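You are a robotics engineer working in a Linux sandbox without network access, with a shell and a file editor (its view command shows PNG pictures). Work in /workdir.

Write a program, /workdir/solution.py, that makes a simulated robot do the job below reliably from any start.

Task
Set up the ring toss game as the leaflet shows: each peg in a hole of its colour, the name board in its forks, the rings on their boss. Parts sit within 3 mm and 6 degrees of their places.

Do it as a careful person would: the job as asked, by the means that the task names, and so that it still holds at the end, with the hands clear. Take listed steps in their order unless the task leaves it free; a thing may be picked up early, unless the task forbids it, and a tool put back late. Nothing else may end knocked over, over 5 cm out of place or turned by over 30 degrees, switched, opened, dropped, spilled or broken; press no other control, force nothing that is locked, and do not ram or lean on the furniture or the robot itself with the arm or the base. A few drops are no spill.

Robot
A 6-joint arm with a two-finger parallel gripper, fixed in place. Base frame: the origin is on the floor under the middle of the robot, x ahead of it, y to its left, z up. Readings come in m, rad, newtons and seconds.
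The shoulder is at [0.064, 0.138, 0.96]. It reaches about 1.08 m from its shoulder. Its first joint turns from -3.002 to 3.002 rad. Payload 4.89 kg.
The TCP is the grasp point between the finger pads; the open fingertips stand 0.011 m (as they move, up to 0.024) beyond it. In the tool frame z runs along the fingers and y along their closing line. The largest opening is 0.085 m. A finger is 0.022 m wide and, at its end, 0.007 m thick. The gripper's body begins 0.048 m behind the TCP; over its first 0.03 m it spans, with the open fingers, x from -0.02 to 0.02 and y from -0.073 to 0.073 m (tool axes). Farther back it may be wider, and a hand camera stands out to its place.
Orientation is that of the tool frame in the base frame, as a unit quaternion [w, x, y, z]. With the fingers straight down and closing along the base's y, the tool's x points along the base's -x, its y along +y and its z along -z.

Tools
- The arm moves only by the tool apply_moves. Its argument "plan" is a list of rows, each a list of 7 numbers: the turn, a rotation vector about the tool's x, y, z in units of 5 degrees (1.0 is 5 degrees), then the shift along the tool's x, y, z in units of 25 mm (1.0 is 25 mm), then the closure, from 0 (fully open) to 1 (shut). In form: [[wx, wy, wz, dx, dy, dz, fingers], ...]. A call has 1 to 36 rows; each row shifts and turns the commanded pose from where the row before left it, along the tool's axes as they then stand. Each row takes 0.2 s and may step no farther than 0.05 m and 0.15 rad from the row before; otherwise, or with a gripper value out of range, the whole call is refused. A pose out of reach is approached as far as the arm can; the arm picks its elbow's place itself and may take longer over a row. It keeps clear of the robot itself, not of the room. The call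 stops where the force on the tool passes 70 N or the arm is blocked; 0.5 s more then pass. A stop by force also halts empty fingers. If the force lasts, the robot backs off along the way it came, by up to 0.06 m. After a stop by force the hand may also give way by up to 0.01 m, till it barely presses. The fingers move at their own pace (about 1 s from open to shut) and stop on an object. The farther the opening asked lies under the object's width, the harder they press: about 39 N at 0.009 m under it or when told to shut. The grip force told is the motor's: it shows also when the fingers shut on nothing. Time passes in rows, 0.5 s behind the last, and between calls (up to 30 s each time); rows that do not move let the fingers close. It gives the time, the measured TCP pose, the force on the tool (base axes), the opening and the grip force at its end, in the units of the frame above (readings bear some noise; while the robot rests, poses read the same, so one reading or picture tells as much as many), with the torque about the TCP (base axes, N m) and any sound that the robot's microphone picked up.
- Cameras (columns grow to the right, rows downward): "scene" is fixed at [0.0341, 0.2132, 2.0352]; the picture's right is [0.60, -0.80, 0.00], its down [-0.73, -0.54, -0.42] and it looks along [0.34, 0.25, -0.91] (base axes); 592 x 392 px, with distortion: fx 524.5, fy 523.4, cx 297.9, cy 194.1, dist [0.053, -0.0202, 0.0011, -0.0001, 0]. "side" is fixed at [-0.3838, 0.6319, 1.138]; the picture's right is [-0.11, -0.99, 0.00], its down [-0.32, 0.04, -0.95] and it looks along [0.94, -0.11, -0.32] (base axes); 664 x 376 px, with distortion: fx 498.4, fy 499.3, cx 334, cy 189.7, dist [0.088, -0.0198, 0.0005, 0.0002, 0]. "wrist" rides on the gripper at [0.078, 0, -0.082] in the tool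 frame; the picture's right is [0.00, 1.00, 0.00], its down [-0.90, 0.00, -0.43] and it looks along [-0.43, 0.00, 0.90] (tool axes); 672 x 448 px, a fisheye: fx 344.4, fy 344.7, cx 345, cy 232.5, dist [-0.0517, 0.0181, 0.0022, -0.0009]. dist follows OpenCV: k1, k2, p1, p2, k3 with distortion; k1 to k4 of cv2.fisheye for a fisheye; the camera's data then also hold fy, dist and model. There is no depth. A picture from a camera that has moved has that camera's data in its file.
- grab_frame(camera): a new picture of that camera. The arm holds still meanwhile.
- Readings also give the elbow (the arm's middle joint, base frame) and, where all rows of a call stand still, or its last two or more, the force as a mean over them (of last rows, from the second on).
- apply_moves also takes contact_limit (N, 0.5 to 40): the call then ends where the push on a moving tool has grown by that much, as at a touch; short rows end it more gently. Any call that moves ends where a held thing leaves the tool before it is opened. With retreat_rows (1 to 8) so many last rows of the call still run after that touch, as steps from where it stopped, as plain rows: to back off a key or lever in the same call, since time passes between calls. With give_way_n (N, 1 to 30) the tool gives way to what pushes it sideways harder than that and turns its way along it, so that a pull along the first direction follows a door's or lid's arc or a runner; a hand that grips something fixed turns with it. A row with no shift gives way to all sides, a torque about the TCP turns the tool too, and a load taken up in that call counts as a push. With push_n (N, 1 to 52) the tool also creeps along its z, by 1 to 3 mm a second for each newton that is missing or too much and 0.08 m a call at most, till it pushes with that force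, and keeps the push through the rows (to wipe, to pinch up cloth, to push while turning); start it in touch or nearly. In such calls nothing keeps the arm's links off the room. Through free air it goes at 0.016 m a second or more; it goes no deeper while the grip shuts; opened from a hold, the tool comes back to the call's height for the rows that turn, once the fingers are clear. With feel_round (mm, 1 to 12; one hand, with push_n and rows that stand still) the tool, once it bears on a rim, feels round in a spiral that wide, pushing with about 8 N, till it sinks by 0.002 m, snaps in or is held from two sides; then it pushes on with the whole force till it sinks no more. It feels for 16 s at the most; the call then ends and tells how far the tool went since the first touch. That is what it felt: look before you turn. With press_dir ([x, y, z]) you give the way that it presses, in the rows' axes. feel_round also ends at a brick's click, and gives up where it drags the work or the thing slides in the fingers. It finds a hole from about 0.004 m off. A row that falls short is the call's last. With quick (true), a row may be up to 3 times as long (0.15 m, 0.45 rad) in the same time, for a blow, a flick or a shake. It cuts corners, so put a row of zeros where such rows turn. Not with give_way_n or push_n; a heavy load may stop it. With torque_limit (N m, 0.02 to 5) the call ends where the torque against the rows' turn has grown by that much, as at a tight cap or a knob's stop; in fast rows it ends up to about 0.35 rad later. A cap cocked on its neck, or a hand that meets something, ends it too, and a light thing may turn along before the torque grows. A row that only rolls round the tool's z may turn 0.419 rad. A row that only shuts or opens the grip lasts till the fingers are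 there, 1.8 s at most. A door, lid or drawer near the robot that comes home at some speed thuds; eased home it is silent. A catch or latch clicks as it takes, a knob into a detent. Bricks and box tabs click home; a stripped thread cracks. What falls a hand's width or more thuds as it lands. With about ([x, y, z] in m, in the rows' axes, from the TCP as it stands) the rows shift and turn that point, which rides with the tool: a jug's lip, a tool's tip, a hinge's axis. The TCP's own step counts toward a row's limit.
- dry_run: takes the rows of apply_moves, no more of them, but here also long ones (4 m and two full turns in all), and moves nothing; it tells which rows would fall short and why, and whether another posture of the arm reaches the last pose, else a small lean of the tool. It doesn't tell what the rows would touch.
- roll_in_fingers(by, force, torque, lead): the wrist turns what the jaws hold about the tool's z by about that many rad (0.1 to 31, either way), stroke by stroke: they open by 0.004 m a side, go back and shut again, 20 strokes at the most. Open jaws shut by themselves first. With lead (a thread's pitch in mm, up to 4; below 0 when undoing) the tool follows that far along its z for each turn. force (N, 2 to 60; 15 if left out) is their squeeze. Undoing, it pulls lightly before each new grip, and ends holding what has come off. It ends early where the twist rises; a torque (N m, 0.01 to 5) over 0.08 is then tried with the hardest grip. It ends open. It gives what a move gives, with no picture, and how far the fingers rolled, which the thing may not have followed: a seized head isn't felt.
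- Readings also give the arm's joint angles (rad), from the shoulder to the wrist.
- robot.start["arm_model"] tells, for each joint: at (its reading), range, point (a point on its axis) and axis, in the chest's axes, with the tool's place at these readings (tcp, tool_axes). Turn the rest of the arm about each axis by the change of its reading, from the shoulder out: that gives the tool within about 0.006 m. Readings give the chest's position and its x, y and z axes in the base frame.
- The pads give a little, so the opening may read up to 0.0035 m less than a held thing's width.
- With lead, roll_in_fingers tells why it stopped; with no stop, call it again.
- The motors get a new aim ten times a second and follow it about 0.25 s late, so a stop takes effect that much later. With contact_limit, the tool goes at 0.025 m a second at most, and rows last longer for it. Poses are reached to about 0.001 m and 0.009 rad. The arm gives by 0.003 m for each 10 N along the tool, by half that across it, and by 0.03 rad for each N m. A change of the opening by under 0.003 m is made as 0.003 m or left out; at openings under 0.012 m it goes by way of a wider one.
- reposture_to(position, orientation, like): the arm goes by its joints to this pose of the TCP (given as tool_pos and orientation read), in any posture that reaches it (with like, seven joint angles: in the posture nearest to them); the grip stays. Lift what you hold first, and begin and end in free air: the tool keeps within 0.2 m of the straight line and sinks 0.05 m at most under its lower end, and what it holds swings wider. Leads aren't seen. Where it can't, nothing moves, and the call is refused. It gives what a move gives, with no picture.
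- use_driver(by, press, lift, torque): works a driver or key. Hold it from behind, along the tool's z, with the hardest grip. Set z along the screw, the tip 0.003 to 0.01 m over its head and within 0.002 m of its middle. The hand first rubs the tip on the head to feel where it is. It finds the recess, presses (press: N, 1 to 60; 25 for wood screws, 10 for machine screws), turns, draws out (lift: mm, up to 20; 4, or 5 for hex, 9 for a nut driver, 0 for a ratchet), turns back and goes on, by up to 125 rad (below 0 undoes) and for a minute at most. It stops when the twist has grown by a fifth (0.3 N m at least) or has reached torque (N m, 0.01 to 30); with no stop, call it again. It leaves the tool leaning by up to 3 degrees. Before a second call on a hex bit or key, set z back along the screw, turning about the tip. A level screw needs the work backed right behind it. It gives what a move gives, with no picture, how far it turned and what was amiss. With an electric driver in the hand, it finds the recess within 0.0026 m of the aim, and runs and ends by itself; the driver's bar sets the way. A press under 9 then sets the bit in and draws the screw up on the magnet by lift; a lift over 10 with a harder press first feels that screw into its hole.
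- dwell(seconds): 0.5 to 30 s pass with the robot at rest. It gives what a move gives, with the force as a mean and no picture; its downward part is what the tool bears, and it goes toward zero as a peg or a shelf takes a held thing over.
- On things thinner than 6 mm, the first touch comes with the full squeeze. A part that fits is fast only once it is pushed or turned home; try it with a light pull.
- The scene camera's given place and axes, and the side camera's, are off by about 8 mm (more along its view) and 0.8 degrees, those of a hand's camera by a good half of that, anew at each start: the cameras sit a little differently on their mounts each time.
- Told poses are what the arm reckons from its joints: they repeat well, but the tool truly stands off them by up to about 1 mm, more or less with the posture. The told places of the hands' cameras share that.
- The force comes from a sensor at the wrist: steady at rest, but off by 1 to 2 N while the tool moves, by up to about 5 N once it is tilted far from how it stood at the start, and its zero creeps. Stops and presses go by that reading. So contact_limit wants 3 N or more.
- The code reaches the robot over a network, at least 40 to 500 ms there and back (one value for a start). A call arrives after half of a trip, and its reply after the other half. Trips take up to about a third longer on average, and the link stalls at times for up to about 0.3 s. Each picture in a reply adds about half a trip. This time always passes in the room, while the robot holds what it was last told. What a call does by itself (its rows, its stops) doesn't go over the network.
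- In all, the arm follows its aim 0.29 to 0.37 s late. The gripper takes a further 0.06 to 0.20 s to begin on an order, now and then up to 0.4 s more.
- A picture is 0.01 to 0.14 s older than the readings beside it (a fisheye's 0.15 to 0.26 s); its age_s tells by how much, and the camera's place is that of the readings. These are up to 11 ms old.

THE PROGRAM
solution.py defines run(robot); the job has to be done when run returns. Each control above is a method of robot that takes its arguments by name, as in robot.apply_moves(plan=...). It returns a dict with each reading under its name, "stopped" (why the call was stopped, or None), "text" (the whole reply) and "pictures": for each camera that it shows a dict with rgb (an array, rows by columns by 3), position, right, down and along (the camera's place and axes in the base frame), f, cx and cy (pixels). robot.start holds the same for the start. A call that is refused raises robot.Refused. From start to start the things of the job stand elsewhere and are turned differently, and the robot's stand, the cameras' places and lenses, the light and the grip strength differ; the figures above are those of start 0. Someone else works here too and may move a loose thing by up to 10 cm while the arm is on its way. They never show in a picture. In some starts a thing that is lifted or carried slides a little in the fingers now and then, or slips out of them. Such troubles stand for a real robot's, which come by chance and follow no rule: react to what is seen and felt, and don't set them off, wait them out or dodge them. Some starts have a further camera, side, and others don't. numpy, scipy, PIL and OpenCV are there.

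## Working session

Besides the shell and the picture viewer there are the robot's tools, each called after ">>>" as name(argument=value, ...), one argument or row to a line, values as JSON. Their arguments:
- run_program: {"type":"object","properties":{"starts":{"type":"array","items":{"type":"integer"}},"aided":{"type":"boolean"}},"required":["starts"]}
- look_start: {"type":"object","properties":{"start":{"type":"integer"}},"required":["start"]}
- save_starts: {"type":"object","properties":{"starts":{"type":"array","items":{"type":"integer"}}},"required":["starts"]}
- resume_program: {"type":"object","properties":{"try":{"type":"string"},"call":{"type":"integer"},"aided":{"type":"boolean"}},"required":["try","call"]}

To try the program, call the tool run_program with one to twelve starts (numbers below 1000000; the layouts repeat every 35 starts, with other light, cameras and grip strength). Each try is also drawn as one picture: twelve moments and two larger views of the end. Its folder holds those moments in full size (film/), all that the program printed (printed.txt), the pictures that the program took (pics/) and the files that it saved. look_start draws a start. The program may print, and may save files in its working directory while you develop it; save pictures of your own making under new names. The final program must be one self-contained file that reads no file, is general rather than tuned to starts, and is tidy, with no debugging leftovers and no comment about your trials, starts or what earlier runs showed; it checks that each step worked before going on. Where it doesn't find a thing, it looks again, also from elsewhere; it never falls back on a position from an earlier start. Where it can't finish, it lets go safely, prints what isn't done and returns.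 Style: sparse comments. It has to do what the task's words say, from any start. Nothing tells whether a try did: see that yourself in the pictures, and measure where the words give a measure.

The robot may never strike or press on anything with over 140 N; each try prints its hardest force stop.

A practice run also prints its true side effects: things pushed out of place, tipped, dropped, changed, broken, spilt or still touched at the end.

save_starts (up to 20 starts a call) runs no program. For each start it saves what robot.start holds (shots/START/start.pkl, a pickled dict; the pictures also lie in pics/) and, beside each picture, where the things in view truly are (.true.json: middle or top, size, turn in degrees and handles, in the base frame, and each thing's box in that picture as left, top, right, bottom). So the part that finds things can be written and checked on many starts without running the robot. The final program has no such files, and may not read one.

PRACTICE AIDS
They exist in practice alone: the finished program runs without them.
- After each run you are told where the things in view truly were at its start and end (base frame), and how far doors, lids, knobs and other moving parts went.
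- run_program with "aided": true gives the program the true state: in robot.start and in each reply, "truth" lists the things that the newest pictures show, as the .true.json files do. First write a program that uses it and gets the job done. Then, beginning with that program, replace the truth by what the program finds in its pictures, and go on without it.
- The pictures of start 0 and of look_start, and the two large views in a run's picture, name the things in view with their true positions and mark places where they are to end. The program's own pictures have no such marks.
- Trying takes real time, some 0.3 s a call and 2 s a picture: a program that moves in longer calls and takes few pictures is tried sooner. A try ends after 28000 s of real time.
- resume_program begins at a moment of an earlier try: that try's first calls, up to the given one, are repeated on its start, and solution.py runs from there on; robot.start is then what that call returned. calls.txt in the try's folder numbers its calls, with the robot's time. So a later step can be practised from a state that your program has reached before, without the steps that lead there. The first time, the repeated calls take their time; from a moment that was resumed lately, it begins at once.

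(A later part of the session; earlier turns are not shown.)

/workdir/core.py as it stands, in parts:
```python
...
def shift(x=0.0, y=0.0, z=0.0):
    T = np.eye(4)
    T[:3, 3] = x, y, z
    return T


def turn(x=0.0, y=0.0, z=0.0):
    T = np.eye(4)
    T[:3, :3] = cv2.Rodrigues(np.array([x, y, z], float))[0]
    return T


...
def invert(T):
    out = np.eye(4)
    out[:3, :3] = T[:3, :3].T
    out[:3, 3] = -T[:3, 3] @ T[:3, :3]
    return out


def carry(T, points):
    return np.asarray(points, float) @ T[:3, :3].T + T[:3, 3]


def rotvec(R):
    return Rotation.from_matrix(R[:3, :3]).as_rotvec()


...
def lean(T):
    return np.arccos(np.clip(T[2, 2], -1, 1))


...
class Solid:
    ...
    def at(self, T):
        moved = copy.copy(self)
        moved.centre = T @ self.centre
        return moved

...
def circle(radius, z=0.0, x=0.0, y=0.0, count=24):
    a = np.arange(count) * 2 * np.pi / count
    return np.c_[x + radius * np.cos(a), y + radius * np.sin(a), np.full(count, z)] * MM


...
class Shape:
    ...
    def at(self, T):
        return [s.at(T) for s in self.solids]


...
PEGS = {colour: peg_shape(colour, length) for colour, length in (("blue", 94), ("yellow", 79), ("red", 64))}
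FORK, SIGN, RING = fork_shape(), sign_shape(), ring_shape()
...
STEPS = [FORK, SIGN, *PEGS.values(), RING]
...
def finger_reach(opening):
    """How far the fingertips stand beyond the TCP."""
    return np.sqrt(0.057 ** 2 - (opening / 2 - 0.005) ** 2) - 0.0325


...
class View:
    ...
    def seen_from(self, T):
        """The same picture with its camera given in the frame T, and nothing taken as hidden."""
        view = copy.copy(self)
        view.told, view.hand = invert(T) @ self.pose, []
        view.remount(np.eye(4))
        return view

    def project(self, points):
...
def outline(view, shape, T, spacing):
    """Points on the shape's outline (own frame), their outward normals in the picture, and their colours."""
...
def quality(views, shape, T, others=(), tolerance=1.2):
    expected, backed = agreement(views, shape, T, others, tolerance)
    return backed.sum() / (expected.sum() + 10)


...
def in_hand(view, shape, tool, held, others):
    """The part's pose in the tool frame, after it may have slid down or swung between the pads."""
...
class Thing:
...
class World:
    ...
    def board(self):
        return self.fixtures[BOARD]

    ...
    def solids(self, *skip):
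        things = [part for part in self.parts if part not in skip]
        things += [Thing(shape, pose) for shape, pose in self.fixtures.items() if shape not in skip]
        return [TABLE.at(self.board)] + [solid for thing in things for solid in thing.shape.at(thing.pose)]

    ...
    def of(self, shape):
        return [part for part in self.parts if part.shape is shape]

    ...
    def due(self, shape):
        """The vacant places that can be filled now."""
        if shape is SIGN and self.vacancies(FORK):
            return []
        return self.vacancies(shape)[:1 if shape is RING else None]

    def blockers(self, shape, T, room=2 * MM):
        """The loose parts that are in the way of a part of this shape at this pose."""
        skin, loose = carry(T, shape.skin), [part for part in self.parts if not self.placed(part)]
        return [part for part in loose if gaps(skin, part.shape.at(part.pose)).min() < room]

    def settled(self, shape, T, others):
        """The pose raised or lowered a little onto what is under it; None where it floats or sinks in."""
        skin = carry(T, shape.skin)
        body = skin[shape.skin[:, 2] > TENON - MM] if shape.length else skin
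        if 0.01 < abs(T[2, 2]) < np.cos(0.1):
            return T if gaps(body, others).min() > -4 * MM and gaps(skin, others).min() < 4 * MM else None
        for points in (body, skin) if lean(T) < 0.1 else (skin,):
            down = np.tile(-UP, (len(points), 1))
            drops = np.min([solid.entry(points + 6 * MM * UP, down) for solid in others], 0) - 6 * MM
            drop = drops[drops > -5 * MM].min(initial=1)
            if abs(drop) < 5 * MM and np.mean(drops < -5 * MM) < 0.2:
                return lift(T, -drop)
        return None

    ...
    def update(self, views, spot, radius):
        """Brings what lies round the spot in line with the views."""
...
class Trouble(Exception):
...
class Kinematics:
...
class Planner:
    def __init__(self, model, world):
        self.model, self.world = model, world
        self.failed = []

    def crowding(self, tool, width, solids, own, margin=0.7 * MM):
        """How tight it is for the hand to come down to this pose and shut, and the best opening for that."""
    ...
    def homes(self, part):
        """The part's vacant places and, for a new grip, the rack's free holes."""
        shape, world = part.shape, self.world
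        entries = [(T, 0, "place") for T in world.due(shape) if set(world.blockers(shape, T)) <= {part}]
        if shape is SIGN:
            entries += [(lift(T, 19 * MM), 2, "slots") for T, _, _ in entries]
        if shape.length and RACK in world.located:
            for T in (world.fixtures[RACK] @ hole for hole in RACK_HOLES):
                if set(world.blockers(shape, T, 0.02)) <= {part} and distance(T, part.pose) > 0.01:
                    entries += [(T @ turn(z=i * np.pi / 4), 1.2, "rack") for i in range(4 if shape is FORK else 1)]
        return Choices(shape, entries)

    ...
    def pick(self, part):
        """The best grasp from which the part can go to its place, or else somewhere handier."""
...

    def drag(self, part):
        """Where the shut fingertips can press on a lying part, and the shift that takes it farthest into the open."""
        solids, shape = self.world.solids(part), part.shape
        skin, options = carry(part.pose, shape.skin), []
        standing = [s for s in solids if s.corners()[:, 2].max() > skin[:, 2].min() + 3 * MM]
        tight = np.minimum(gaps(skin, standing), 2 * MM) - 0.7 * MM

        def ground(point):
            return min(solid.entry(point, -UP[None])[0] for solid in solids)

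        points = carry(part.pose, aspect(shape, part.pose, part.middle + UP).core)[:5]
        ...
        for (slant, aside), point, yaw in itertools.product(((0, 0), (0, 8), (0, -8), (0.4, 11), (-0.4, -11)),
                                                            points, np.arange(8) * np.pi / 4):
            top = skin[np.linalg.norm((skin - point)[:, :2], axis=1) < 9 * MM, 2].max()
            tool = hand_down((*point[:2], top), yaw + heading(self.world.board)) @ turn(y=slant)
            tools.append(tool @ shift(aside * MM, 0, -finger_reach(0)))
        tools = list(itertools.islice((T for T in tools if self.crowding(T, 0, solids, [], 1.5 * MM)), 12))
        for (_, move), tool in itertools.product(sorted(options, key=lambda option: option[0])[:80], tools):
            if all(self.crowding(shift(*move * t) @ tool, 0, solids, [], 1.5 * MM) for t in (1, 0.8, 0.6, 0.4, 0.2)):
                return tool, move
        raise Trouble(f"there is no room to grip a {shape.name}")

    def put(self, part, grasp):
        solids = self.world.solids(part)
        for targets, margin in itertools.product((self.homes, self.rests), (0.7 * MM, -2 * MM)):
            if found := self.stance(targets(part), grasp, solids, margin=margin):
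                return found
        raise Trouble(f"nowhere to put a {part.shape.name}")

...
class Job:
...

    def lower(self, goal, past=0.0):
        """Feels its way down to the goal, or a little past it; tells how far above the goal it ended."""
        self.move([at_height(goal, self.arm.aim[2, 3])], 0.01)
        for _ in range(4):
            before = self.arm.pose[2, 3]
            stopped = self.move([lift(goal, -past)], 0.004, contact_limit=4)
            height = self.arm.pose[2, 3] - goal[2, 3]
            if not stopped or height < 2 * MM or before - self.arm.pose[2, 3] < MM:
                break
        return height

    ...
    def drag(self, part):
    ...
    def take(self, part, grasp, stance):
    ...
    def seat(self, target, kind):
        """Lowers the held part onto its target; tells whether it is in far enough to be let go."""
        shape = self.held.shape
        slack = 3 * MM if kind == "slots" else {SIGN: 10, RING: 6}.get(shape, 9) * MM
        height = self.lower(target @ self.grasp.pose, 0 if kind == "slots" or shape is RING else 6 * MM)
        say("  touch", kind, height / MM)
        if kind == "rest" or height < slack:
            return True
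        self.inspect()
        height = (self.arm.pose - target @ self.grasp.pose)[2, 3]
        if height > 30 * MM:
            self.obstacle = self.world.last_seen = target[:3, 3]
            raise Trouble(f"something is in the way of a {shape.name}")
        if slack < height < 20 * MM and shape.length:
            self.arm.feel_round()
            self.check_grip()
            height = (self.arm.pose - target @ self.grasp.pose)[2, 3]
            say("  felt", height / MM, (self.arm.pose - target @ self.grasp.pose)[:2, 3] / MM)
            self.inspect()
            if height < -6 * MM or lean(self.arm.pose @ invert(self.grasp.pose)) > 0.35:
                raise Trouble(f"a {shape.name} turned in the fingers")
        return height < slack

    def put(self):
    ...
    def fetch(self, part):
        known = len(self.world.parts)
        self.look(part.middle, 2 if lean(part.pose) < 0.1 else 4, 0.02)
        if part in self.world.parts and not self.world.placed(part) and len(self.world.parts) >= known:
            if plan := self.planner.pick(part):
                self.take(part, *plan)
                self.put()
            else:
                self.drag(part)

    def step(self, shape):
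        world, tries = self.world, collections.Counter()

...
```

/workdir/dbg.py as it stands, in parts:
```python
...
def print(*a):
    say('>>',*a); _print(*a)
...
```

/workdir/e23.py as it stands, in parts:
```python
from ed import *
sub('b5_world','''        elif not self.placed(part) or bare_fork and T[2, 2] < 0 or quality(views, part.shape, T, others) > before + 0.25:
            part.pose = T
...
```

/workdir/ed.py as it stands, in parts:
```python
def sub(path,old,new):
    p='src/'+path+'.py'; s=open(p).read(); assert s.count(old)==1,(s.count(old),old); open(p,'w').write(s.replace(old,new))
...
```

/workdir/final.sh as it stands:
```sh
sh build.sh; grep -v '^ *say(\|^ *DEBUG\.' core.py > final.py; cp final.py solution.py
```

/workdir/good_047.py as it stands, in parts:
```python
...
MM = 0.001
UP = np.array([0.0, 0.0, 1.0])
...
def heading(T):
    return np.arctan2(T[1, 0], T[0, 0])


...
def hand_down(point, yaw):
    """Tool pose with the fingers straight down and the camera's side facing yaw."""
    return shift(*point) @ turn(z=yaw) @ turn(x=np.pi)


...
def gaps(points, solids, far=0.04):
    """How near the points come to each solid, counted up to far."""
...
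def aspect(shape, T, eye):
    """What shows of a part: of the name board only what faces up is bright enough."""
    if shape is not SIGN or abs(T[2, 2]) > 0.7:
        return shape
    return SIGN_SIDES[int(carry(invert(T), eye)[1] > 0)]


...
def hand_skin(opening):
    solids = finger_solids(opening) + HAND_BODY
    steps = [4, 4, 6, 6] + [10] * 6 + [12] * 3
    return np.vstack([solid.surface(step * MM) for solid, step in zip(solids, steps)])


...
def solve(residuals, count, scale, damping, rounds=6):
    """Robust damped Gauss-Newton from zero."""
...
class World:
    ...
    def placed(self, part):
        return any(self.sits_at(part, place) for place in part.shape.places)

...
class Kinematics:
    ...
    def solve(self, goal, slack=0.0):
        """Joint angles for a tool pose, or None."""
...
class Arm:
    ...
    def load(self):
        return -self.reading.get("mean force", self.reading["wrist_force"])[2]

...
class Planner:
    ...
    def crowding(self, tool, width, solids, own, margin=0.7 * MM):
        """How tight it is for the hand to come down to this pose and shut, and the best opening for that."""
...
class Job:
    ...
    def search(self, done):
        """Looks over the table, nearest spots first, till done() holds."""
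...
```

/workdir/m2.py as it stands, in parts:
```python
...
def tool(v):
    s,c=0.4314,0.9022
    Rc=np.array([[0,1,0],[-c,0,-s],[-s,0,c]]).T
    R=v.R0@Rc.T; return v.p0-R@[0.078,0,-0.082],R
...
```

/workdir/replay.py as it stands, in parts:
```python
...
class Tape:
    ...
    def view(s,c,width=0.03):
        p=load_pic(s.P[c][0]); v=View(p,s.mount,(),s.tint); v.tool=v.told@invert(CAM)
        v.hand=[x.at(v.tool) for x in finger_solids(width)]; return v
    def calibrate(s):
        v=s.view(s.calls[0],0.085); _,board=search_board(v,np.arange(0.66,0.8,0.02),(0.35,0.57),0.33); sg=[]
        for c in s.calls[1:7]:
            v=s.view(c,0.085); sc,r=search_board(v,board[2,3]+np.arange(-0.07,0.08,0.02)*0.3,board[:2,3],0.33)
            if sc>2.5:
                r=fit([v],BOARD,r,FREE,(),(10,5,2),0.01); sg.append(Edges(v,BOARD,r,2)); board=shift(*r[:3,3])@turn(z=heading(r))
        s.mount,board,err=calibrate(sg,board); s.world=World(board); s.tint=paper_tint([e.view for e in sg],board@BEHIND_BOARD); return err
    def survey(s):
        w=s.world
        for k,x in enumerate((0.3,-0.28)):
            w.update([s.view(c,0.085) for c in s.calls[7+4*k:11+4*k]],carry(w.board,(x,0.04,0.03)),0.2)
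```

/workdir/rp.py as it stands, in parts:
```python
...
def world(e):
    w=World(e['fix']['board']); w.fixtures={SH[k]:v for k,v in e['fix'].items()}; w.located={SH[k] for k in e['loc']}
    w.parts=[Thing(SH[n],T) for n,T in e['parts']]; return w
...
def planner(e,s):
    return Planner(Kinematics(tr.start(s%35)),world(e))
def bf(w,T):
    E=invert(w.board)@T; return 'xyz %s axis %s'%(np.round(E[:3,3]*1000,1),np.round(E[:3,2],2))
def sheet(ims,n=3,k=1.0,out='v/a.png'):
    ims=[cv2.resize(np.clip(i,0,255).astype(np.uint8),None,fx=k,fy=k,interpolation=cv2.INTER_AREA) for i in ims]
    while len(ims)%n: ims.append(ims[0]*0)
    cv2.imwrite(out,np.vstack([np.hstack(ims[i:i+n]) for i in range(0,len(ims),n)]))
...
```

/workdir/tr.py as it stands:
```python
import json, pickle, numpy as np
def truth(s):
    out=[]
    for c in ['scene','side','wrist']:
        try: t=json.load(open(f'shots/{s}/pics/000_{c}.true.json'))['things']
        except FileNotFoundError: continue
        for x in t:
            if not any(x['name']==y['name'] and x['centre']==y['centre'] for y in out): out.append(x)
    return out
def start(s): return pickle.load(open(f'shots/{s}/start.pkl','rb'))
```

```bash
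cd /workdir && cat src/b3_fit.py; sed -n '/^def in_hand/,$p' src/b4_find.py | head -60
```

```text
# ---------------------------------------------------------------- fitting outlines

def outline(view, shape, T, spacing):
    """Points on the shape's outline (own frame), their outward normals in the picture, and their colours."""
    hulls, shape = [], aspect(shape, T, view.eye)
    for _, vertices in shape.pieces:
        pixels = view.project(carry(T, vertices))
        order = cv2.convexHull(pixels.astype(np.float32), returnPoints=False)[:, 0]
        hulls.append((vertices[order], pixels[order]))
    points, normals, colours = [], [], []
    for (colour, _), (vertices, pixels) in zip(shape.pieces, hulls):
        run = np.r_[0, np.cumsum(np.linalg.norm(np.roll(pixels, -1, 0) - pixels, axis=1))]
        at = np.arange(spacing / 2, run[-1], spacing)
        i = np.searchsorted(run, at) - 1
        along = np.roll(vertices, -1, 0)[i] - vertices[i]
        p = vertices[i] + along * ((at - run[i]) / (run[i + 1] - run[i]))[:, None]
        uv = view.project(carry(T, p))
        tangent = unit(view.project(carry(T, p + 1e-4 * unit(along))) - uv)
        n = np.c_[tangent[:, 1], -tangent[:, 0]]
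        keep = np.ones(len(p), bool)
        for _, other in hulls:
            if other is not pixels and shape is not BOARD:
                side = unit(np.roll(other, -1, 0) - other)
                offset = (uv + 2 * n)[:, None] - other
                keep &= (offset[..., 0] * side[:, 1] - offset[..., 1] * side[:, 0]).max(1) > 0
        points.append(p[keep])
        normals.append(n[keep])
        colours += [colour] * keep.sum()
    return np.vstack(points), np.vstack(normals), np.array(colours)


def edge_strength(view, colour, line):
    """Along each line of half-pixel steps, how strongly the colour ends there."""
    level = view.sample(view.map("contrast", colour), line)
    paint = view.sample(view.map("paint", colour), line)
    drop = level[:, 4:-6] - level[:, 6:-4]
    within, beyond = np.maximum(paint[:, :-10], paint[:, 2:-8]), np.minimum(paint[:, 10:], paint[:, 8:-2])
    return drop, drop * (within > 0.4) * ((beyond < 0.6) | (colour not in VIVID)) * (drop > 3)


class Edges:
    """The colour edges that one view shows near a shape's outline."""

    def __init__(self, view, shape, T, reach, others=(), spacing=3.0):
        self.view = view
        points, normals, colours = outline(view, shape, T, spacing)
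        seen = view.sees(carry(T, points), others, None if shape is BOARD else shape.colour)
        points, normals, colours = points[seen], normals[seen], colours[seen]
        pixels = view.project(carry(T, points))
        steps = np.arange(-reach - 3, reach + 3.1, 0.5)
        offsets = np.full(len(points), np.nan)
        for colour in set(colours):
            rows = np.flatnonzero(colours == colour)
            drop, strength = edge_strength(view, colour, pixels[rows, None] + steps[:, None] * normals[rows, None])
            peak = (drop[:, 1:-1] >= drop[:, :-2]) & (drop[:, 1:-1] > drop[:, 2:])
            rating = strength[:, 1:-1] * peak / (1 + (steps[6:-6] / reach) ** 2)
            best, row = rating.argmax(1), np.arange(len(rows))
            a, b, c = (drop[row, best + i] for i in range(3))
            fine = 0.25 * (a - c) / np.minimum(a - 2 * b + c, -1e-6)
            offsets[rows] = np.where(rating[row, best] > 0, steps[6 + best] + fine, np.nan)
        found = np.isfinite(offsets)
        self.expected = len(points)
        self.points, self.normals, self.offsets = points[found], normals[found], offsets[found]
        self.pixels = pixels[found] + self.offsets[:, None] * self.normals

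    def misses(self, T):
        return ((self.view.project(carry(T, self.points)) - self.pixels) * self.normals).sum(1)


FREE = (0, 1, 2, 3, 4, 5)
UPRIGHT = (0, 1, 2, 5)
SLIDING = (0, 1, 5)


def nudge(T, pivot, motion):
    """T shifted and turned about a point of its own, along the base axes."""
    centre = carry(T, pivot)
    return shift(*centre + motion[:3]) @ turn(*motion[3:]) @ shift(*-centre) @ T


def solve(residuals, count, scale, damping, rounds=6):
    """Robust damped Gauss-Newton from zero."""
    x = np.zeros(count)
    for _ in range(rounds):
        r = residuals(x)
        J = np.stack([(residuals(x + 1e-5 * e) - r) / 1e-5 for e in np.eye(count)], 1)
        w = 1 / (1 + (r / scale) ** 2)
        x -= np.linalg.solve((J.T * w) @ J + np.diag(damping), (J.T * w) @ r + damping * x)
    return x


def fit(views, shape, T, free=FREE, others=(), reaches=(6, 3, 2), stiffness=1.0):
    """Moves the shape till its outline lies on the edges that the views show."""
    pivot = np.vstack([v for _, v in shape.pieces]).mean(0)
    basis = np.eye(6)[:, list(free)]
    damping = stiffness * np.array([1e5, 1e5, 1e5, 1e2, 1e2, 1e2])[list(free)]
    for reach in reaches:
        found = [e for e in (Edges(v, shape, T, reach, others) for v in views) if len(e.points) > 3]
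        if not found:
            break

        def residuals(x):
            moved = nudge(T, pivot, basis @ x)
            return np.concatenate([e.misses(moved) for e in found])

        T = nudge(T, pivot, basis @ solve(residuals, len(free), reach / 3, damping, 3))
    return T


def agreement(views, shape, T, others=(), tolerance=1.2):
    """For each view, how many outline points it should show and how well edges back them."""
    found = [Edges(v, shape, T, max(3, 1.5 * tolerance - 1), others) for v in views]
    backed = [np.exp(-0.5 * (e.offsets / tolerance) ** 2).sum() for e in found]
    return np.array([e.expected for e in found]), np.array(backed)


def quality(views, shape, T, others=(), tolerance=1.2):
    expected, backed = agreement(views, shape, T, others, tolerance)
    return backed.sum() / (expected.sum() + 10)


# ---------------------------------------------------------------- finding the board

def search_board(view, heights, around, span):
    """The board's pose that best matches the coloured discs, and about how many of them it matches."""
    cell = 5 * MM
    axis = np.arange(-span, span, cell)
    r = np.hypot(*np.mgrid[-7:8, -7:8]) * cell / MM
    disc, halo = (r > 8) & (r < 19), (r > 26) & (r < 34)
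    kernel = (disc / disc.sum() - halo / halo.sum()).astype(np.float32)
    best = (0.0, None)
    for z in heights:
        grid = np.stack(np.meshgrid(around[0] + axis, around[1] + axis, [z + BOARD_TOP]), -1)[:, :, 0]
        pixels = view.project(grid)
        maps = {c: np.pad(np.maximum(cv2.filter2D(view.sample(view.map("paint", c), pixels), -1, kernel), 0), 32)
                for c in PEGS}
        if sum(m.max() for m in maps.values()) * 3 < best[0]:
            continue
        for yaw in np.radians(np.arange(0, 360, 3)):
            cells = np.rint(carry(turn(z=yaw), [(x, y, 0) for _, x, y in HOLES]) * MM / cell).astype(int) + 32
            total = sum(maps[c][v:v + len(axis), u:u + len(axis)] for (c, _, _), (u, v, _) in zip(HOLES, cells))
            v, u = np.unravel_index(total.argmax(), total.shape)
            if total[v, u] > best[0]:
                best = (total[v, u], shift(*grid[v, u, :2], z) @ turn(z=yaw))
    return best


def calibrate(sightings, board):
    """The wrist camera's error of place and the board's pose, from the discs' edges in several views."""
    def unpack(x):
        return shift(*x[:3]) @ turn(*x[3:6]), nudge(board, np.zeros(3), np.r_[x[6:9], 0, 0, x[9]])

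    def residuals(x):
        mount, T = unpack(x)
        for edges in sightings:
            edges.view.remount(mount)
        return np.concatenate([edges.misses(T) + x[10] for edges in sightings])

    x = solve(residuals, 11, 3.0, np.r_[[1e4] * 3, [1e4] * 3, [1.0] * 5], 10)
    return (*unpack(x), np.percentile(np.abs(residuals(x)), 85))


def paper_tint(views, leaflet):
    """The gain for the green channel that takes the cast out of the leaflet's white paper."""
    points = carry(leaflet, np.vstack([LEAFLET.solids[0].border(inset * MM) for inset in range(10, 91, 20)]))
    rgb = np.vstack([view.sample(view.rgb, view.project(points[view.sees(points)])) for view in views])
    paper = rgb[(rgb.max(1) < 250) & (rgb.min(1) > 0.75 * rgb.max(1))]
    return np.clip(np.median(paper @ (0.5, 0, 0.5) / paper[:, 1]), 0.9, 1.05) if len(paper) > 20 else 1.0


def in_hand(view, shape, tool, held, others):
    """The part's pose in the tool frame, after it may have slid down or swung between the pads."""
    alike = [s.corners() for s in others if s.colour == shape.colour and view.sees(s.centre[None, :3, 3])[0]]
    patch, lit = view.map("patch", shape.colour), ramp(view.map("hsv")[..., 2], 0.15, 0.3)
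    votes = (patch * (1 - silhouette(view, alike)) - (1 - patch) * lit) * (shape is not SIGN)
    view = view.seen_from(tool)
    aside = shift(y=np.clip((fit([view], shape, held, (1,), (), (5, 3)) - held)[1, 3], -MM, MM))

    def measure(T):
        mask = silhouette(view, [carry(aside @ T, vertices) for _, vertices in shape.pieces])
        (expected,), (backed,) = agreement([view], shape, aside @ T, (), 1.5)
        return np.array([(mask * votes).sum(), backed - 0.35 * expected]), np.array([mask.sum(), expected])

    def rate(T):
        return (measure(T)[0] / scale).sum()

    scale = measure(held)[1] + 1
    down = unit(-tool[2, :3] * (1, 0, 1) + (0, 0, 0.01))
    slid = max((shift(*down * s * MM) @ held for s in np.arange(-6, 44, 1.5)), key=rate)
    if rate(slid) < rate(held) + 0.17:
        slid = held
    pivot = shift(z=finger_reach(2 * shape.girth) - 12 * MM)
    swings = (pivot @ turn(y=a) @ invert(pivot) @ T for T in (slid, held) for a in np.arange(-0.9, 0.92, 0.04))
    swung = max(swings, key=rate)
    outlined = quality([view], shape, aside @ swung, (), 1.5) > 0.17
    return swung if outlined and rate(swung) > rate(slid) + 0.25 else slid
```

```bash
cd /workdir && export OMP_NUM_THREADS=1 && cat > t95.py <<'EOF'
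from replay import *
import tr,pickle
t=Tape('047_start1130'); print(t.calibrate(),t.tint); t.survey(); w=t.world
R=PEGS['red']; print([bf(w,p.pose) for p in w.of(R)])
peg=min(w.of(R),key=lambda p:np.linalg.norm(p.middle-(0.28,0.728,0.74)))
w.parts=[Thing(s,w.board@P) for s in STEPS[:4] for P in s.places]+[Thing(R,w.board@P) for P in R.places[1:]]+w.of(RING)+[peg]
pl=Planner(Kinematics(tr.start(1130%35)),w)
cs=[c for c in t.calls if c>=297][:4]
w.update([t.view(c,0.032) for c in cs],peg.middle,0.02); print(cs,bf(w,peg.pose),peg.middle)
pickle.dump((t.mount,t.tint,{k.name:v for k,v in w.fixtures.items()},[(p.shape.name,p.pose) for p in w.parts]),open('w1130.pkl','wb'))
g,st=pl.pick(peg); print(g.cost,st.cost,np.round(g.pose,3),np.round(st.tool[:3,3],4))
v=t.view(308,0.03); print(np.round(v.tool[:3,3],4),np.round(v.tool[:3,2],2),np.round(st.tool[:3,2],2))
held=invert(v.tool)@peg.pose; print(np.round(held,3))
held=invert(g.pose); print(np.round(held,3))
w.parts.remove(peg)
t.P[320]=('runs/048_start1130/pics/366_wrist.png',0); ims=[]
for c in (312,315,320):
    v=t.view(c,0.0156); h=in_hand(v,R,v.tool,held,w.solids())
    print(c,(h-held)[:3,3]*1000,np.degrees(rotvec(h@invert(held))),bf(w,v.tool@h))
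    i=np.ascontiguousarray(v.rgb[...,::-1]).astype(np.uint8)
    for T,col in ((held,(255,255,0)),(h,(0,255,0))):
        for p in v.project(carry(v.tool@T,outline(v,R,v.tool@T,5)[0])): cv2.circle(i,tuple(np.rint(p).astype(int).tolist()),0,col,-1)
    ims.append(cv2.resize(i[190:400,260:430],None,fx=3,fy=3))
    pivot=shift(z=finger_reach(0.016)-0.012)
    vv=v.seen_from(v.tool)
    print('   ',[(round(a,2),round(quality([vv],R,pivot@turn(y=a)@invert(pivot)@held,(),1.5),2)) for a in np.arange(-0.9,0.91,0.1)])
sheet(ims,3,1)
EOF
python t95.py
```

```text
0.38431285664020953 1.0041182161044389
['xyz [-208.2   74.5    3. ] axis [0.83 0.16 0.53]', 'xyz [-201.4  -22.6    2.9] axis [0.79 0.14 0.59]', 'xyz [-377.4  129.2   -0. ] axis [0. 0. 1.]']
[297, 299, 301, 303] xyz [-208.2   74.9    3.1] axis [0.84 0.16 0.53] [0.28383061 0.72501693 0.74377459]
0.4 0.39600988826634004 [[ 0.5    0.     0.866 -0.02 ]
 [ 0.    -1.    -0.     0.   ]
 [ 0.866  0.    -0.5    0.045]
 [ 0.     0.     0.     1.   ]] [0.2792 0.7287 0.7638]
[0.279  0.7297 0.7637] [ 0.03 -0.02 -1.  ] [ 0.02 -0.02 -1.  ]
[[ 0.499 -0.003  0.867 -0.028]
 [ 0.002 -1.    -0.004  0.001]
 [ 0.867  0.003 -0.499  0.04 ]
 [ 0.     0.     0.     1.   ]]
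[[ 0.5    0.     0.866 -0.028]
 [ 0.    -1.     0.    -0.   ]
 [ 0.866 -0.    -0.5    0.04 ]
 [ 0.     0.     0.     1.   ]]
312 [-0.09583724  0.          2.99846881] [0. 0. 0.] xyz [-209.5   74.4   44.7] axis [0.84 0.15 0.53]
    [(np.float64(-0.9), np.float64(0.18)), (np.float64(-0.8), np.float64(0.23)), (np.float64(-0.7), np.float64(0.18)), (np.float64(-0.6), np.float64(0.17)), (np.float64(-0.5), np.float64(0.19)), (np.float64(-0.4), np.float64(0.21)), (np.float64(-0.3), np.float64(0.24)), (np.float64(-0.2), np.float64(0.34)), (np.float64(-0.1), np.float64(0.38)), (np.float64(-0.0), np.float64(0.33)), (np.float64(0.1), np.float64(0.29)), (np.float64(0.2), np.float64(0.24)), (np.float64(0.3), np.float64(0.18)), (np.float64(0.4), np.float64(0.12)), (np.float64(0.5), np.float64(0.08)), (np.float64(0.6), np.float64(0.13)), (np.float64(0.7), np.float64(0.06)), (np.float64(0.8), np.float64(0.07)), (np.float64(0.9), np.float64(0.08))]
315 [0. 0. 0.] [0. 0. 0.] xyz [40.4 61.2 63.4] axis [ 0.01 -0.    1.  ]
    [(np.float64(-0.9), np.float64(0.33)), (np.float64(-0.8), np.float64(0.35)), (np.float64(-0.7), np.float64(0.32)), (np.float64(-0.6), np.float64(0.34)), (np.float64(-0.5), np.float64(0.34)), (np.float64(-0.4), np.float64(0.34)), (np.float64(-0.3), np.float64(0.35)), (np.float64(-0.2), np.float64(0.35)), (np.float64(-0.1), np.float64(0.34)), (np.float64(-0.0), np.float64(0.22)), (np.float64(0.1), np.float64(0.21)), (np.float64(0.2), np.float64(0.22)), (np.float64(0.3), np.float64(0.16)), (np.float64(0.4), np.float64(0.11)), (np.float64(0.5), np.float64(0.05)), (np.float64(0.6), np.float64(0.03)), (np.float64(0.7), np.float64(0.12)), (np.float64(0.8), np.float64(0.13)), (np.float64(0.9), np.float64(0.13))]
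320 [ 2.59488697  0.         -1.50551042] [0. 0. 0.] xyz [39.8 62.  17.7] axis [ 0.01 -0.    1.  ]
    [(np.float64(-0.9), np.float64(0.31)), (np.float64(-0.8), np.float64(0.35)), (np.float64(-0.7), np.float64(0.43)), (np.float64(-0.6), np.float64(0.37)), (np.float64(-0.5), np.float64(0.35)), (np.float64(-0.4), np.float64(0.36)), (np.float64(-0.3), np.float64(0.37)), (np.float64(-0.2), np.float64(0.37)), (np.float64(-0.1), np.float64(0.33)), (np.float64(-0.0), np.float64(0.28)), (np.float64(0.1), np.float64(0.23)), (np.float64(0.2), np.float64(0.2)), (np.float64(0.3), np.float64(0.18)), (np.float64(0.4), np.float64(0.11)), (np.float64(0.5), np.float64(0.08)), (np.float64(0.6), np.float64(0.07)), (np.float64(0.7), np.float64(0.08)), (np.float64(0.8), np.float64(0.14)), (np.float64(0.9), np.float64(0.12))]
```

View /workdir/v/a.png

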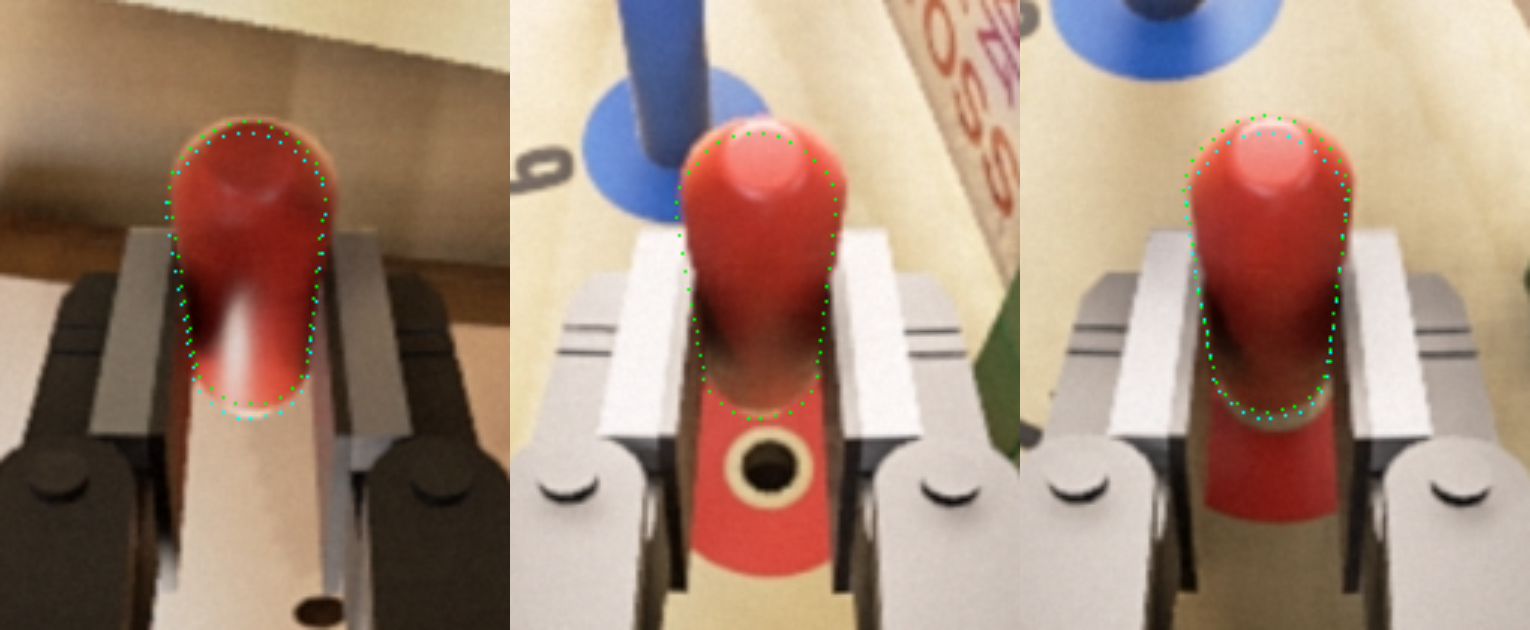

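```bash
cd /workdir && cat > solution.py <<'EOF'
import numpy as np
from scipy.spatial.transform import Rotation
def run(robot):
    w,x,y,z=robot.start["orientation"]; R=Rotation.from_quat([x,y,z,w]).as_matrix()
    def show(n,r): print(n,r["tool_pos"],r.get("mean force",r["wrist_force"]),r["wrist_torque"],r["gripper_width"],(r["stopped"] or "")[:20],[(t.get("middle"),t.get("tilt")) for t in r.get("truth",[]) if "red" in str(t.get("name"))][:3])
    show("still",robot.apply_moves(plan=[[0]*6+[1]]*3))
    for k in range(5):
        d=(R.T@[0,0,-0.0015]/0.025).tolist()
        show("down",robot.apply_moves(plan=[[0,0,0,*d,1],[0]*6+[1],[0]*6+[1],[0]*6+[1]]))
    robot.grab_frame(camera="wrist")
    show("open",robot.apply_moves(plan=[[0]*6+[0.62]]))
    robot.grab_frame(camera="wrist")
EOF
```

```text
(no output)
```

>>> resume_program(
  try="047_start1130",
  call=320,
)

```text
start 1130: the program ran to its end; ended at 809 s after 9 calls; force stops 0; side effects: none; picture: runs/051_start1130/film.png
truly, at the start (base frame, m): ring toss board middle [0.339, 0.539, 0.754], turned -49.0 degrees; yellow peg middle [0.219, 0.75, 0.768], turned -45.0 degrees; blue peg middle [0.254, 0.785, 0.775], turned -45.0 degrees; red peg middle [0.28, 0.728, 0.74], turned -132.0 degrees; red peg middle [0.188, 0.908, 0.752], turned -59.0 degrees; yellow peg middle [0.184, 0.785, 0.768], turned -45.0 degrees; blue peg middle [0.219, 0.82, 0.775], turned -45.0 degrees; blue peg middle [0.184, 0.856, 0.775], turned -45.0 degrees; red peg middle [0.21, 0.659, 0.742], turned -142.0 degrees; yellow peg middle [0.148, 0.82, 0.768], turned -45.0 degrees; green fork post middle [0.563, 0.439, 0.765], turned -29.0 degrees; green fork post middle [0.65, 0.34, 0.766],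 turned -45.0 degrees; name board middle [0.668, 0.428, 0.758], turned -45.0 degrees; orange ring middle [0.505, 0.382, 0.734], turned -45.0 degrees; orange ring middle [0.564, 0.323, 0.734], turned -45.0 degrees; orange ring middle [0.622, 0.265, 0.734], turned -45.0 degrees
truly, at the end (base frame, m): ring toss board middle [0.338, 0.539, 0.754], turned -49.0 degrees; yellow peg middle [0.308, 0.559, 0.77], turned -66.0 degrees; blue peg middle [0.357, 0.502, 0.777], turned -84.0 degrees; red peg middle [0.411, 0.55, 0.762], turned 12.0 degrees; red peg middle [0.258, 0.615, 0.762], turned -64.0 degrees; yellow peg middle [0.302, 0.455, 0.77], turned -84.0 degrees; blue peg middle [0.204, 0.568, 0.777], turned -69.0 degrees; blue peg middle [0.362, 0.606, 0.777], turned -71.0 degrees; red peg middle [0.253, 0.511, 0.762], turned -41.0 degrees; yellow peg middle [0.312, 0.663, 0.77], turned -77.0 degrees; green fork post middle [0.452, 0.579, 0.767], turned -49.0 degrees; green fork post middle [0.347, 0.7, 0.767], turned -49.0 degrees; name board middle [0.4, 0.639, 0.798], turned -49.0 degrees; orange ring middle [0.505, 0.382, 0.734], turned -45.0 degrees; orange ring middle [0.564, 0.323, 0.734], turned -45.0 degrees; orange ring middle [0.622, 0.265, 0.734], turned -45.0 degrees
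still [0.419, 0.5323, 0.7797] [3.38, 1.81, -3.95] [0.23, 0.12, 0.13] 0.0156  []
down [0.4191, 0.5323, 0.7795] [3.85, 1.54, -2.12] [0.26, 0.11, 0.09] 0.0156  []
down [0.4191, 0.5326, 0.7767] [3.96, 1.87, -1.97] [0.21, 0.14, 0.18] 0.0156  []
down [0.4192, 0.5324, 0.7745] [1.95, 2.83, -2.76] [0.13, 0.13, 0.18] 0.0156  []
down [0.4191, 0.5324, 0.7742] [3.14, 2.4, -1.27] [0.11, 0.07, 0.13] 0.0156  []
down [0.4192, 0.5324, 0.7731] [1.42, 3.07, 0.36] [0.15, 0.17, 0.22] 0.0156  []
open [0.4182, 0.5328, 0.7719] [1.05, 2.68, -2.0] [0.1, 0.13, 0.18] 0.0324  []
```

```bash
cd /workdir && cp good_047.py solution.py && export OMP_NUM_THREADS=1 && python - <<'EOF'
import glob,re,collections
H=collections.defaultdict(list)
for f in sorted(glob.glob('runs/*/printed.txt')):
    name=None
    for l in open(f):
        m=re.search(r'\btake (\w+ peg|fork|ring|name board)',l)
        if m: name=m.group(1).split()[-1]
        m=re.search(r'touch (place|rack) (-?[\d.]+)',l)
        if m and name: H[name].append((float(m.group(2)),f.split('/')[1]))
for k,v in H.items():
    print(k,len(v),[(round(h,1),r) for h,r in v if 2<h<9.5][:30])
EOF
cat > t96.py <<'EOF'
from replay import *
import tr,pickle,time
t=Tape('047_start1130'); t.mount,t.tint,fix,parts=pickle.load(open('w1130.pkl','rb'))
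w=world(dict(fix=fix,loc=list(fix),parts=parts)); R=PEGS['red']; w.parts.pop()
pl=Planner(Kinematics(tr.start(1130%35)),w)
spot=np.array([0.406,0.61,0.752])
for cs in ((326,328,330),(333,336,339,342)):
    w.update([t.view(c,0.032) for c in cs],spot,0.1); peg=[p for p in w.of(R) if not w.placed(p)][0]; print(cs,bf(w,peg.pose),peg.middle)
pickle.dump(({k.name:v for k,v in w.fixtures.items()},[(p.shape.name,p.pose) for p in w.parts]),open('w1130b.pkl','wb'))
t0=time.time(); print(pl.pick(peg),time.time()-t0)
part=peg; solids, shape = w.solids(part), part.shape
skin, options = carry(part.pose, shape.skin), []
points = carry(part.pose, aspect(shape, part.pose, part.middle + UP).core)[:5]
for slant,aside in ((0,0),(0,8),(0.4,11),(-0.4,-11),(0.6,11),(-0.6,-11),(0.8,11),(-0.8,-11)):
    ok=[]
    for (i,point),yaw in itertools.product(enumerate(points),np.arange(8)*np.pi/4):
        top = skin[np.linalg.norm((skin - point)[:, :2], axis=1) < 9 * MM, 2].max()
        T = hand_down((*point[:2], top), yaw + heading(w.board)) @ turn(y=slant)@ shift(aside * MM, 0, -finger_reach(0))
        g=gaps(carry(T,hand_skin(0)),solids).min()
        if g>1.5*MM: ok.append((i,round(np.degrees(yaw)),round(g*1000,1),pl.model.solve(T) is not None,bool(pl.crowding(T,0,solids,[],1.5*MM))))
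    print(slant,aside,ok)
EOF
python t96.py
```

```text
(326, 328, 330) xyz [22.8 95.4 32. ] axis [-1.    0.08  0.  ] [0.40135034 0.61558368 0.75218769]
(333, 336, 339, 342) xyz [23.  95.6 32. ] axis [-1.    0.07  0.  ] [0.40125385 0.61588319 0.75218769]
None 26.894439220428467
0 0 []
0 8 []
0.4 11 []
-0.4 -11 []
0.6 11 []
-0.6 -11 []
0.8 11 []
-0.8 -11 []
```

```bash
cd /workdir && export OMP_NUM_THREADS=1 && grep -h "touch" runs/*/printed.txt | head -3; grep -l "touch" runs/*/printed.txt | wc -l;  grep -h "touch" runs/*/printed.txt | awk '{for(i=1;i<=NF;i++) if($i=="touch") print $(i+1), $(i+2)}' | awk '$1=="place"||$1=="rack"{h=int($2+100.5)-100; c[h]++} END{for(k in c) print k,c[k]}' | sort -n | tr '\n' ';'
cat > t97.py <<'EOF'
from replay import *
import tr,pickle,time
fix,parts=pickle.load(open('w1130b.pkl','rb'))
w=world(dict(fix=fix,loc=list(fix),parts=parts)); R=PEGS['red']
pl=Planner(Kinematics(tr.start(1130%35)),w); part=[p for p in w.of(R) if not w.placed(p)][0]
solids, shape = w.solids(part), part.shape
skin = carry(part.pose, shape.skin)
points = carry(part.pose, aspect(shape, part.pose, part.middle + UP).core)[:5]
res=[]
for (i,point),az,slant,roll in itertools.product(enumerate(points),np.arange(16)*np.pi/8,(0.2,0.4,0.6,0.8),np.arange(8)*np.pi/4):
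    top = skin[np.linalg.norm((skin - point)[:, :2], axis=1) < 9 * MM, 2].max()
    T = hand_down((*point[:2], top), az + heading(w.board)) @ turn(y=slant)@turn(z=roll)
    tip=np.array([(x,y,0) for x in (-11,0,11) for y in (-7.5,0,7.5)])*MM; z=carry(T,tip)[:,2]; low=tip[z<z.min()+0.5*MM].mean(0)
    T=T@shift(*-low)@shift(z=-finger_reach(0))
    g=gaps(carry(T,hand_skin(0)),solids).min()
    if g>-1*MM: res.append((round(g*1000,1),i,round(np.degrees(az)),slant,round(np.degrees(roll)),pl.model.solve(T) is not None,bool(pl.crowding(T,0,solids,[],1.5*MM))))
for r in sorted(res)[::-1][:25]: print(r)
print(len(res))
EOF
python t97.py
```

```text
touch [99.3 -0.7 48. ] [0.7, 0.1, 0.9] [0.01, 0.09, 0.01] 0.0 29.7 stopped in row 8: the force on the tool changed by as much as was asked; the commanded pose now lies on the row's line, as far along as the tool got 16.4 {'stopped in row 8': "the force on the tool changed by as much as was asked; the commanded pose now lies on the row's line, as far along as the tool got"}
touch [ 100.3 -169.1   47.9] [1.0, -0.2, 0.3] [0.05, 0.14, 0.0] 0.0 0.1 stopped in row 2: the force on the tool changed by as much as was asked; the commanded pose now lies on the row's line, as far along as the tool got 24.4 {'stops so far': '1, the hardest at 199 N', 'stopped in row 2': "the force on the tool changed by as much as was asked; the commanded pose now lies on the row's line, as far along as the tool got"}
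feel [-109.8  -79.7  108.6] [2.0, -1.9, 9.4] [-0.1, 0.07, 0.01] 0.0157 38.6 None 125.5 {'mean force': [0.7, -0.11, 8.04], 'the tool went since the first touch': [-0.0007, 0.0002, -0.0011], 'stops so far': '1, the hardest at 199 N'}
2
(np.float64(0.5), 1, 90, 0.8, 270, True, False)
(np.float64(0.5), 1, 90, 0.8, 90, True, False)
(np.float64(-0.4), 2, 90, 0.8, 270, True, False)
(np.float64(-0.4), 2, 90, 0.8, 90, True, False)
4
```

```bash
cd /workdir && export OMP_NUM_THREADS=1 && grep -l "199 N" runs/*/printed.txt; grep -ho "hardest at [0-9]* N" runs/*/printed.txt | sort | uniq -c; cat dbg.py | head -60; ls runs/*/log.pkl | wc -l; ls runs/026_start1014
```

```text
runs/005_start0/printed.txt
     40 hardest at 199 N


import pickle, time
class DEBUG:
    log=[]; lines=[]
    @staticmethod
    def start(job):
        DEBUG.job=job; DEBUG.t0=time.time(); r=job.robot; grab=r.grab_frame
        def g(**k):
            o=grab(**k); p=dict(o['pictures'][k['camera']]); p['rgb']=cv2.imencode('.png',np.ascontiguousarray(p['rgb']))[1]
            w=job.world
            DEBUG.log.append(dict(pic=p,tool=job.arm.pose,width=job.arm.width,truth=o.get('truth'),mount=job.mount,t=job.arm.reading['time_s'],
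              held=job.held and (job.held.shape.name,job.grasp.pose), fix=w and {k.name:v for k,v in w.fixtures.items()},loc=w and [k.name for k in w.located],parts=w and [(q.shape.name,q.pose) for q in w.parts]))
            return o
        class R:
            start=r.start; apply_moves=r.apply_moves; grab_frame=staticmethod(g); Refused=r.Refused
        job.robot=R
    @staticmethod
    def rings():
        t=[np.array(x['centre'])*1000 for x in DEBUG.log[-1]['truth'] or [] if 'orange' in x['name'] and x['centre'][2]>0.745]
        return max(t,key=lambda c:c[2]) if t else ''
    @staticmethod
    def end():
        pickle.dump(DEBUG.log,open('log.pkl','wb'))
        print('real %.0fs cpu %.0fs pics %d'%(time.time()-DEBUG.t0,time.process_time(),len(DEBUG.log)))
_print=print
def say(*a):
    if not a: return
    f=lambda x:('%.1f'%x if abs(x)>=3 else '%.2f'%x) if isinstance(x,(float,np.floating)) else '['+' '.join(map(f,x))+']' if isinstance(x,(np.ndarray,list)) else str(x)
    with open('trace.txt','a') as o: o.write('%d #%d '%(DEBUG.job.arm.reading['time_s'],len(DEBUG.log))+' '.join(map(f,a))+'\n')
def print(*a):
    say('>>',*a); _print(*a)
_run=run
def run(robot):
    try: _run(robot)
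    except Exception:
        DEBUG.end(); raise
74
calls.txt
film
film.png
pics
printed.txt
solution.py
```

```bash
cd /workdir && export OMP_NUM_THREADS=1 && grep -n -m3 -B2 "199 N" runs/005_start0/printed.txt | cut -c1-330; python - <<'EOF'
import glob,re,collections
H=collections.defaultdict(list)
for f in sorted(glob.glob('runs/*/trace.txt')):
    name=None
    for l in open(f):
        m=re.search(r'\btake (\w+ peg|fork|ring|name board)',l)
        if m: name=m.group(1).split()[-1]
        m=re.search(r'put (\w+) (-?[\d.]+)',l)
        if m: sl=float(m.group(2))
        m=re.search(r'touch (place|rack) (-?[\d.]+)',l)
        if m and name: H[name].append((float(m.group(2)),f.split('/')[1],sl))
for k,v in H.items():
    print(k,len(v),[(round(h,1),r,s) for h,r,s in v if 2<h<9.5][:30])
EOF
```

```text
4-touch [99.3 -0.7 48. ] [0.7, 0.1, 0.9] [0.01, 0.09, 0.01] 0.0 29.7 stopped in row 8: the force on the tool changed by as much as was asked; the commanded pose now lies on the row's line, as far along as the tool got 16.4 {'stopped in row 8': "the force on the tool changed by as much as was asked; the commanded pose now lies on
5-rest [99.3 -0.7 48. ] [0.4, 0.1, 0.5] [0.0, 0.06, 0.02] 0.0 30.4 None 17.9 {'mean force': [0.48, 0.1, 0.72]}
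6:above [ 100.2 -169.8   47.9] [0.5, -0.8, 0.9] [0.13, 0.09, 0.0] 0.0 0.0 stopped in row 4: the force on the tool passed its limit at 199 N (the readings are from after the stop); the commanded pose is now the measured one 23.2 {'stops so far': '1, the hardest at 199 N', 'stopped in row 4': 'the force on the tool passed its limi
7:touch [ 100.3 -169.1   47.9] [1.0, -0.2, 0.3] [0.05, 0.14, 0.0] 0.0 0.1 stopped in row 2: the force on the tool changed by as much as was asked; the commanded pose now lies on the row's line, as far along as the tool got 24.4 {'stops so far': '1, the hardest at 199 N', 'stopped in row 2': "the force on the tool changed by as m
8:rest [ 100.3 -169.1   47.9] [0.8, 0.0, -0.1] [0.02, 0.12, 0.01] 0.0 0.0 None 25.9 {'mean force': [0.84, -0.24, 0.08], 'stops so far': '1, the hardest at 199 N'}
fork 133 [(2.4, '013_start20', 0.21), (6.3, '013_start27', 30.1), (2.2, '020_start33', 0.05), (2.4, '021_start5', 0.09), (3.8, '024_start61', 0.02), (8.8, '027_start55', 60.0)]
board 44 [(9.3, '016_start21', 0.04)]
peg 317 [(4.7, '038_start1045', 0.01), (4.9, '038_start1045', 0.16), (3.9, '038_start1045', 0.01)]
ring 114 [(4.0, '014_start13', 0.15), (3.5, '044_start1065', 0.03)]
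```

```bash
cd /workdir && export OMP_NUM_THREADS=1 && cp -r src src_047 && cat ed.py && python - <<'EOF'
from ed import sub
sub('e_job','''    def lower(self, goal, past=0.0):''','''    def lower(self, goal, past=0.0, force=4):''')
sub('e_job','''0.004, contact_limit=4)''','''0.004, contact_limit=force)''')
sub('e_job','''        say("  touch", kind, height / MM)
''','''        say("  touch", kind, height / MM)
        if shape.length and kind != "rest" and 2 * MM < height < slack:
            # A tenon that binds halfway would spring out when let go.
            height = self.lower(target @ self.grasp.pose, 6 * MM, 10)
            say("  pushed", height / MM)
''')
sub('e_job','''    def drag(self, part):
        tool, move = self.planner.drag(part)
''','''    def drag(self, part, tool, move):
''')
sub('e_job','''            else:
                self.drag(part)

''','''            elif plan := self.planner.drag(part):
                self.drag(part, *plan)
            else:
                self.make_room(part)

    def make_room(self, part):
        """Sets aside the nearest part that hems in a fallen one; that step is then due again."""
        neighbour = self.planner.aside = self.world.neighbour(part)
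        try:
            if not (plan := neighbour and self.planner.pick(neighbour)):
                raise Trouble(f"there is no room to grip a {part.shape.name}")
            print(f"Setting a {neighbour.shape.name} aside to reach a {part.shape.name}.")
            self.take(neighbour, *plan)
            self.put()
        finally:
            self.planner.aside = None

''')
sub('d_plan','''                return tool, move
        raise Trouble(f"there is no room to grip a {shape.name}")
''','''                return tool, move
        return None
''')
sub('d_plan','''        self.failed = []
''','''        self.failed = []
        self.aside = None
''')
sub('d_plan','''        entries = [(T, 0, "place") for T in world.due(shape) if set(world.blockers(shape, T)) <= {part}]
''','''        places = [] if part is self.aside else world.due(shape)
        entries = [(T, 0, "place") for T in places if set(world.blockers(shape, T)) <= {part}]
''')
sub('b5_world','''    def settled(self''','''    def neighbour(self, part):
        """The placed peg or name board of another kind that is closest to the part, if one is close."""
        skin = carry(part.pose, part.shape.skin)
        apart = {other: gaps(skin, other.shape.at(other.pose), 0.1).min() for other in self.parts
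                 if other.shape not in (FORK, RING, part.shape) and self.placed(other)}
        return min((other for other in apart if apart[other] < 0.05), key=apart.get, default=None)

    def settled(self''')
EOF
sh final.sh; cat > t98.py <<'EOF'
from replay import *
import tr,pickle,time
fix,parts=pickle.load(open('w1130b.pkl','rb'))
w=world(dict(fix=fix,loc=list(fix),parts=parts)); R=PEGS['red']
pl=Planner(Kinematics(tr.start(1130%35)),w); part=[p for p in w.of(R) if not w.placed(p)][0]
n=w.neighbour(part); print(n.shape.name)
blue=min(w.of(PEGS['blue']),key=lambda p:np.linalg.norm(p.middle-part.middle))
for o in (n,blue):
    pl.aside=o; t0=time.time(); r=pl.pick(o); print(o.shape.name,r and (r[0].cost,r[1].cost),time.time()-t0)
    w.parts.remove(o)
    if r: s=pl.put(o,r[0]); print('  put',s.kind,s.cost,bf(w,s.part),np.degrees(np.pi-lean(s.tool)))
    t0=time.time(); r=pl.pick(part); print('  pick',r and (r[0].cost,r[0].width,r[1].cost),time.time()-t0); t0=time.time(); d=pl.drag(part); print('  drag',d and d[1],time.time()-t0)
    w.parts.append(o)
EOF
python t98.py
```

```text
def sub(path,old,new):
    p='src/'+path+'.py'; s=open(p).read(); assert s.count(old)==1,(s.count(old),old); open(p,'w').write(s.replace(old,new))
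def span(path,a,b,new):
    p='src/'+path+'.py'; s=open(p).read(); i=s.index(a); j=s.index(b,i) if b else len(s); open(p,'w').write(s[:i]+new+s[j:])
name board
name board (0.5, np.float64(0.10229144519385815)) 1.0276439189910889
  put rest 0.4212438185797034 xyz [105.  80.  24.] axis [0. 0. 1.] 0.0
  pick (1.2, 0.016, np.float64(0.5373561766929631)) 19.37472701072693
  drag [5.78810813e-03 3.95790071e-02 3.99999918e-08] 0.8287832736968994
blue peg (0, np.float64(0.001353942485316495)) 0.09625124931335449
  put rack 1.2000428637981162 xyz [-240.2   97.8    8. ] axis [0. 0. 1.] 0.0
  pick None 25.40357494354248
  drag None 1.3123791217803955
```

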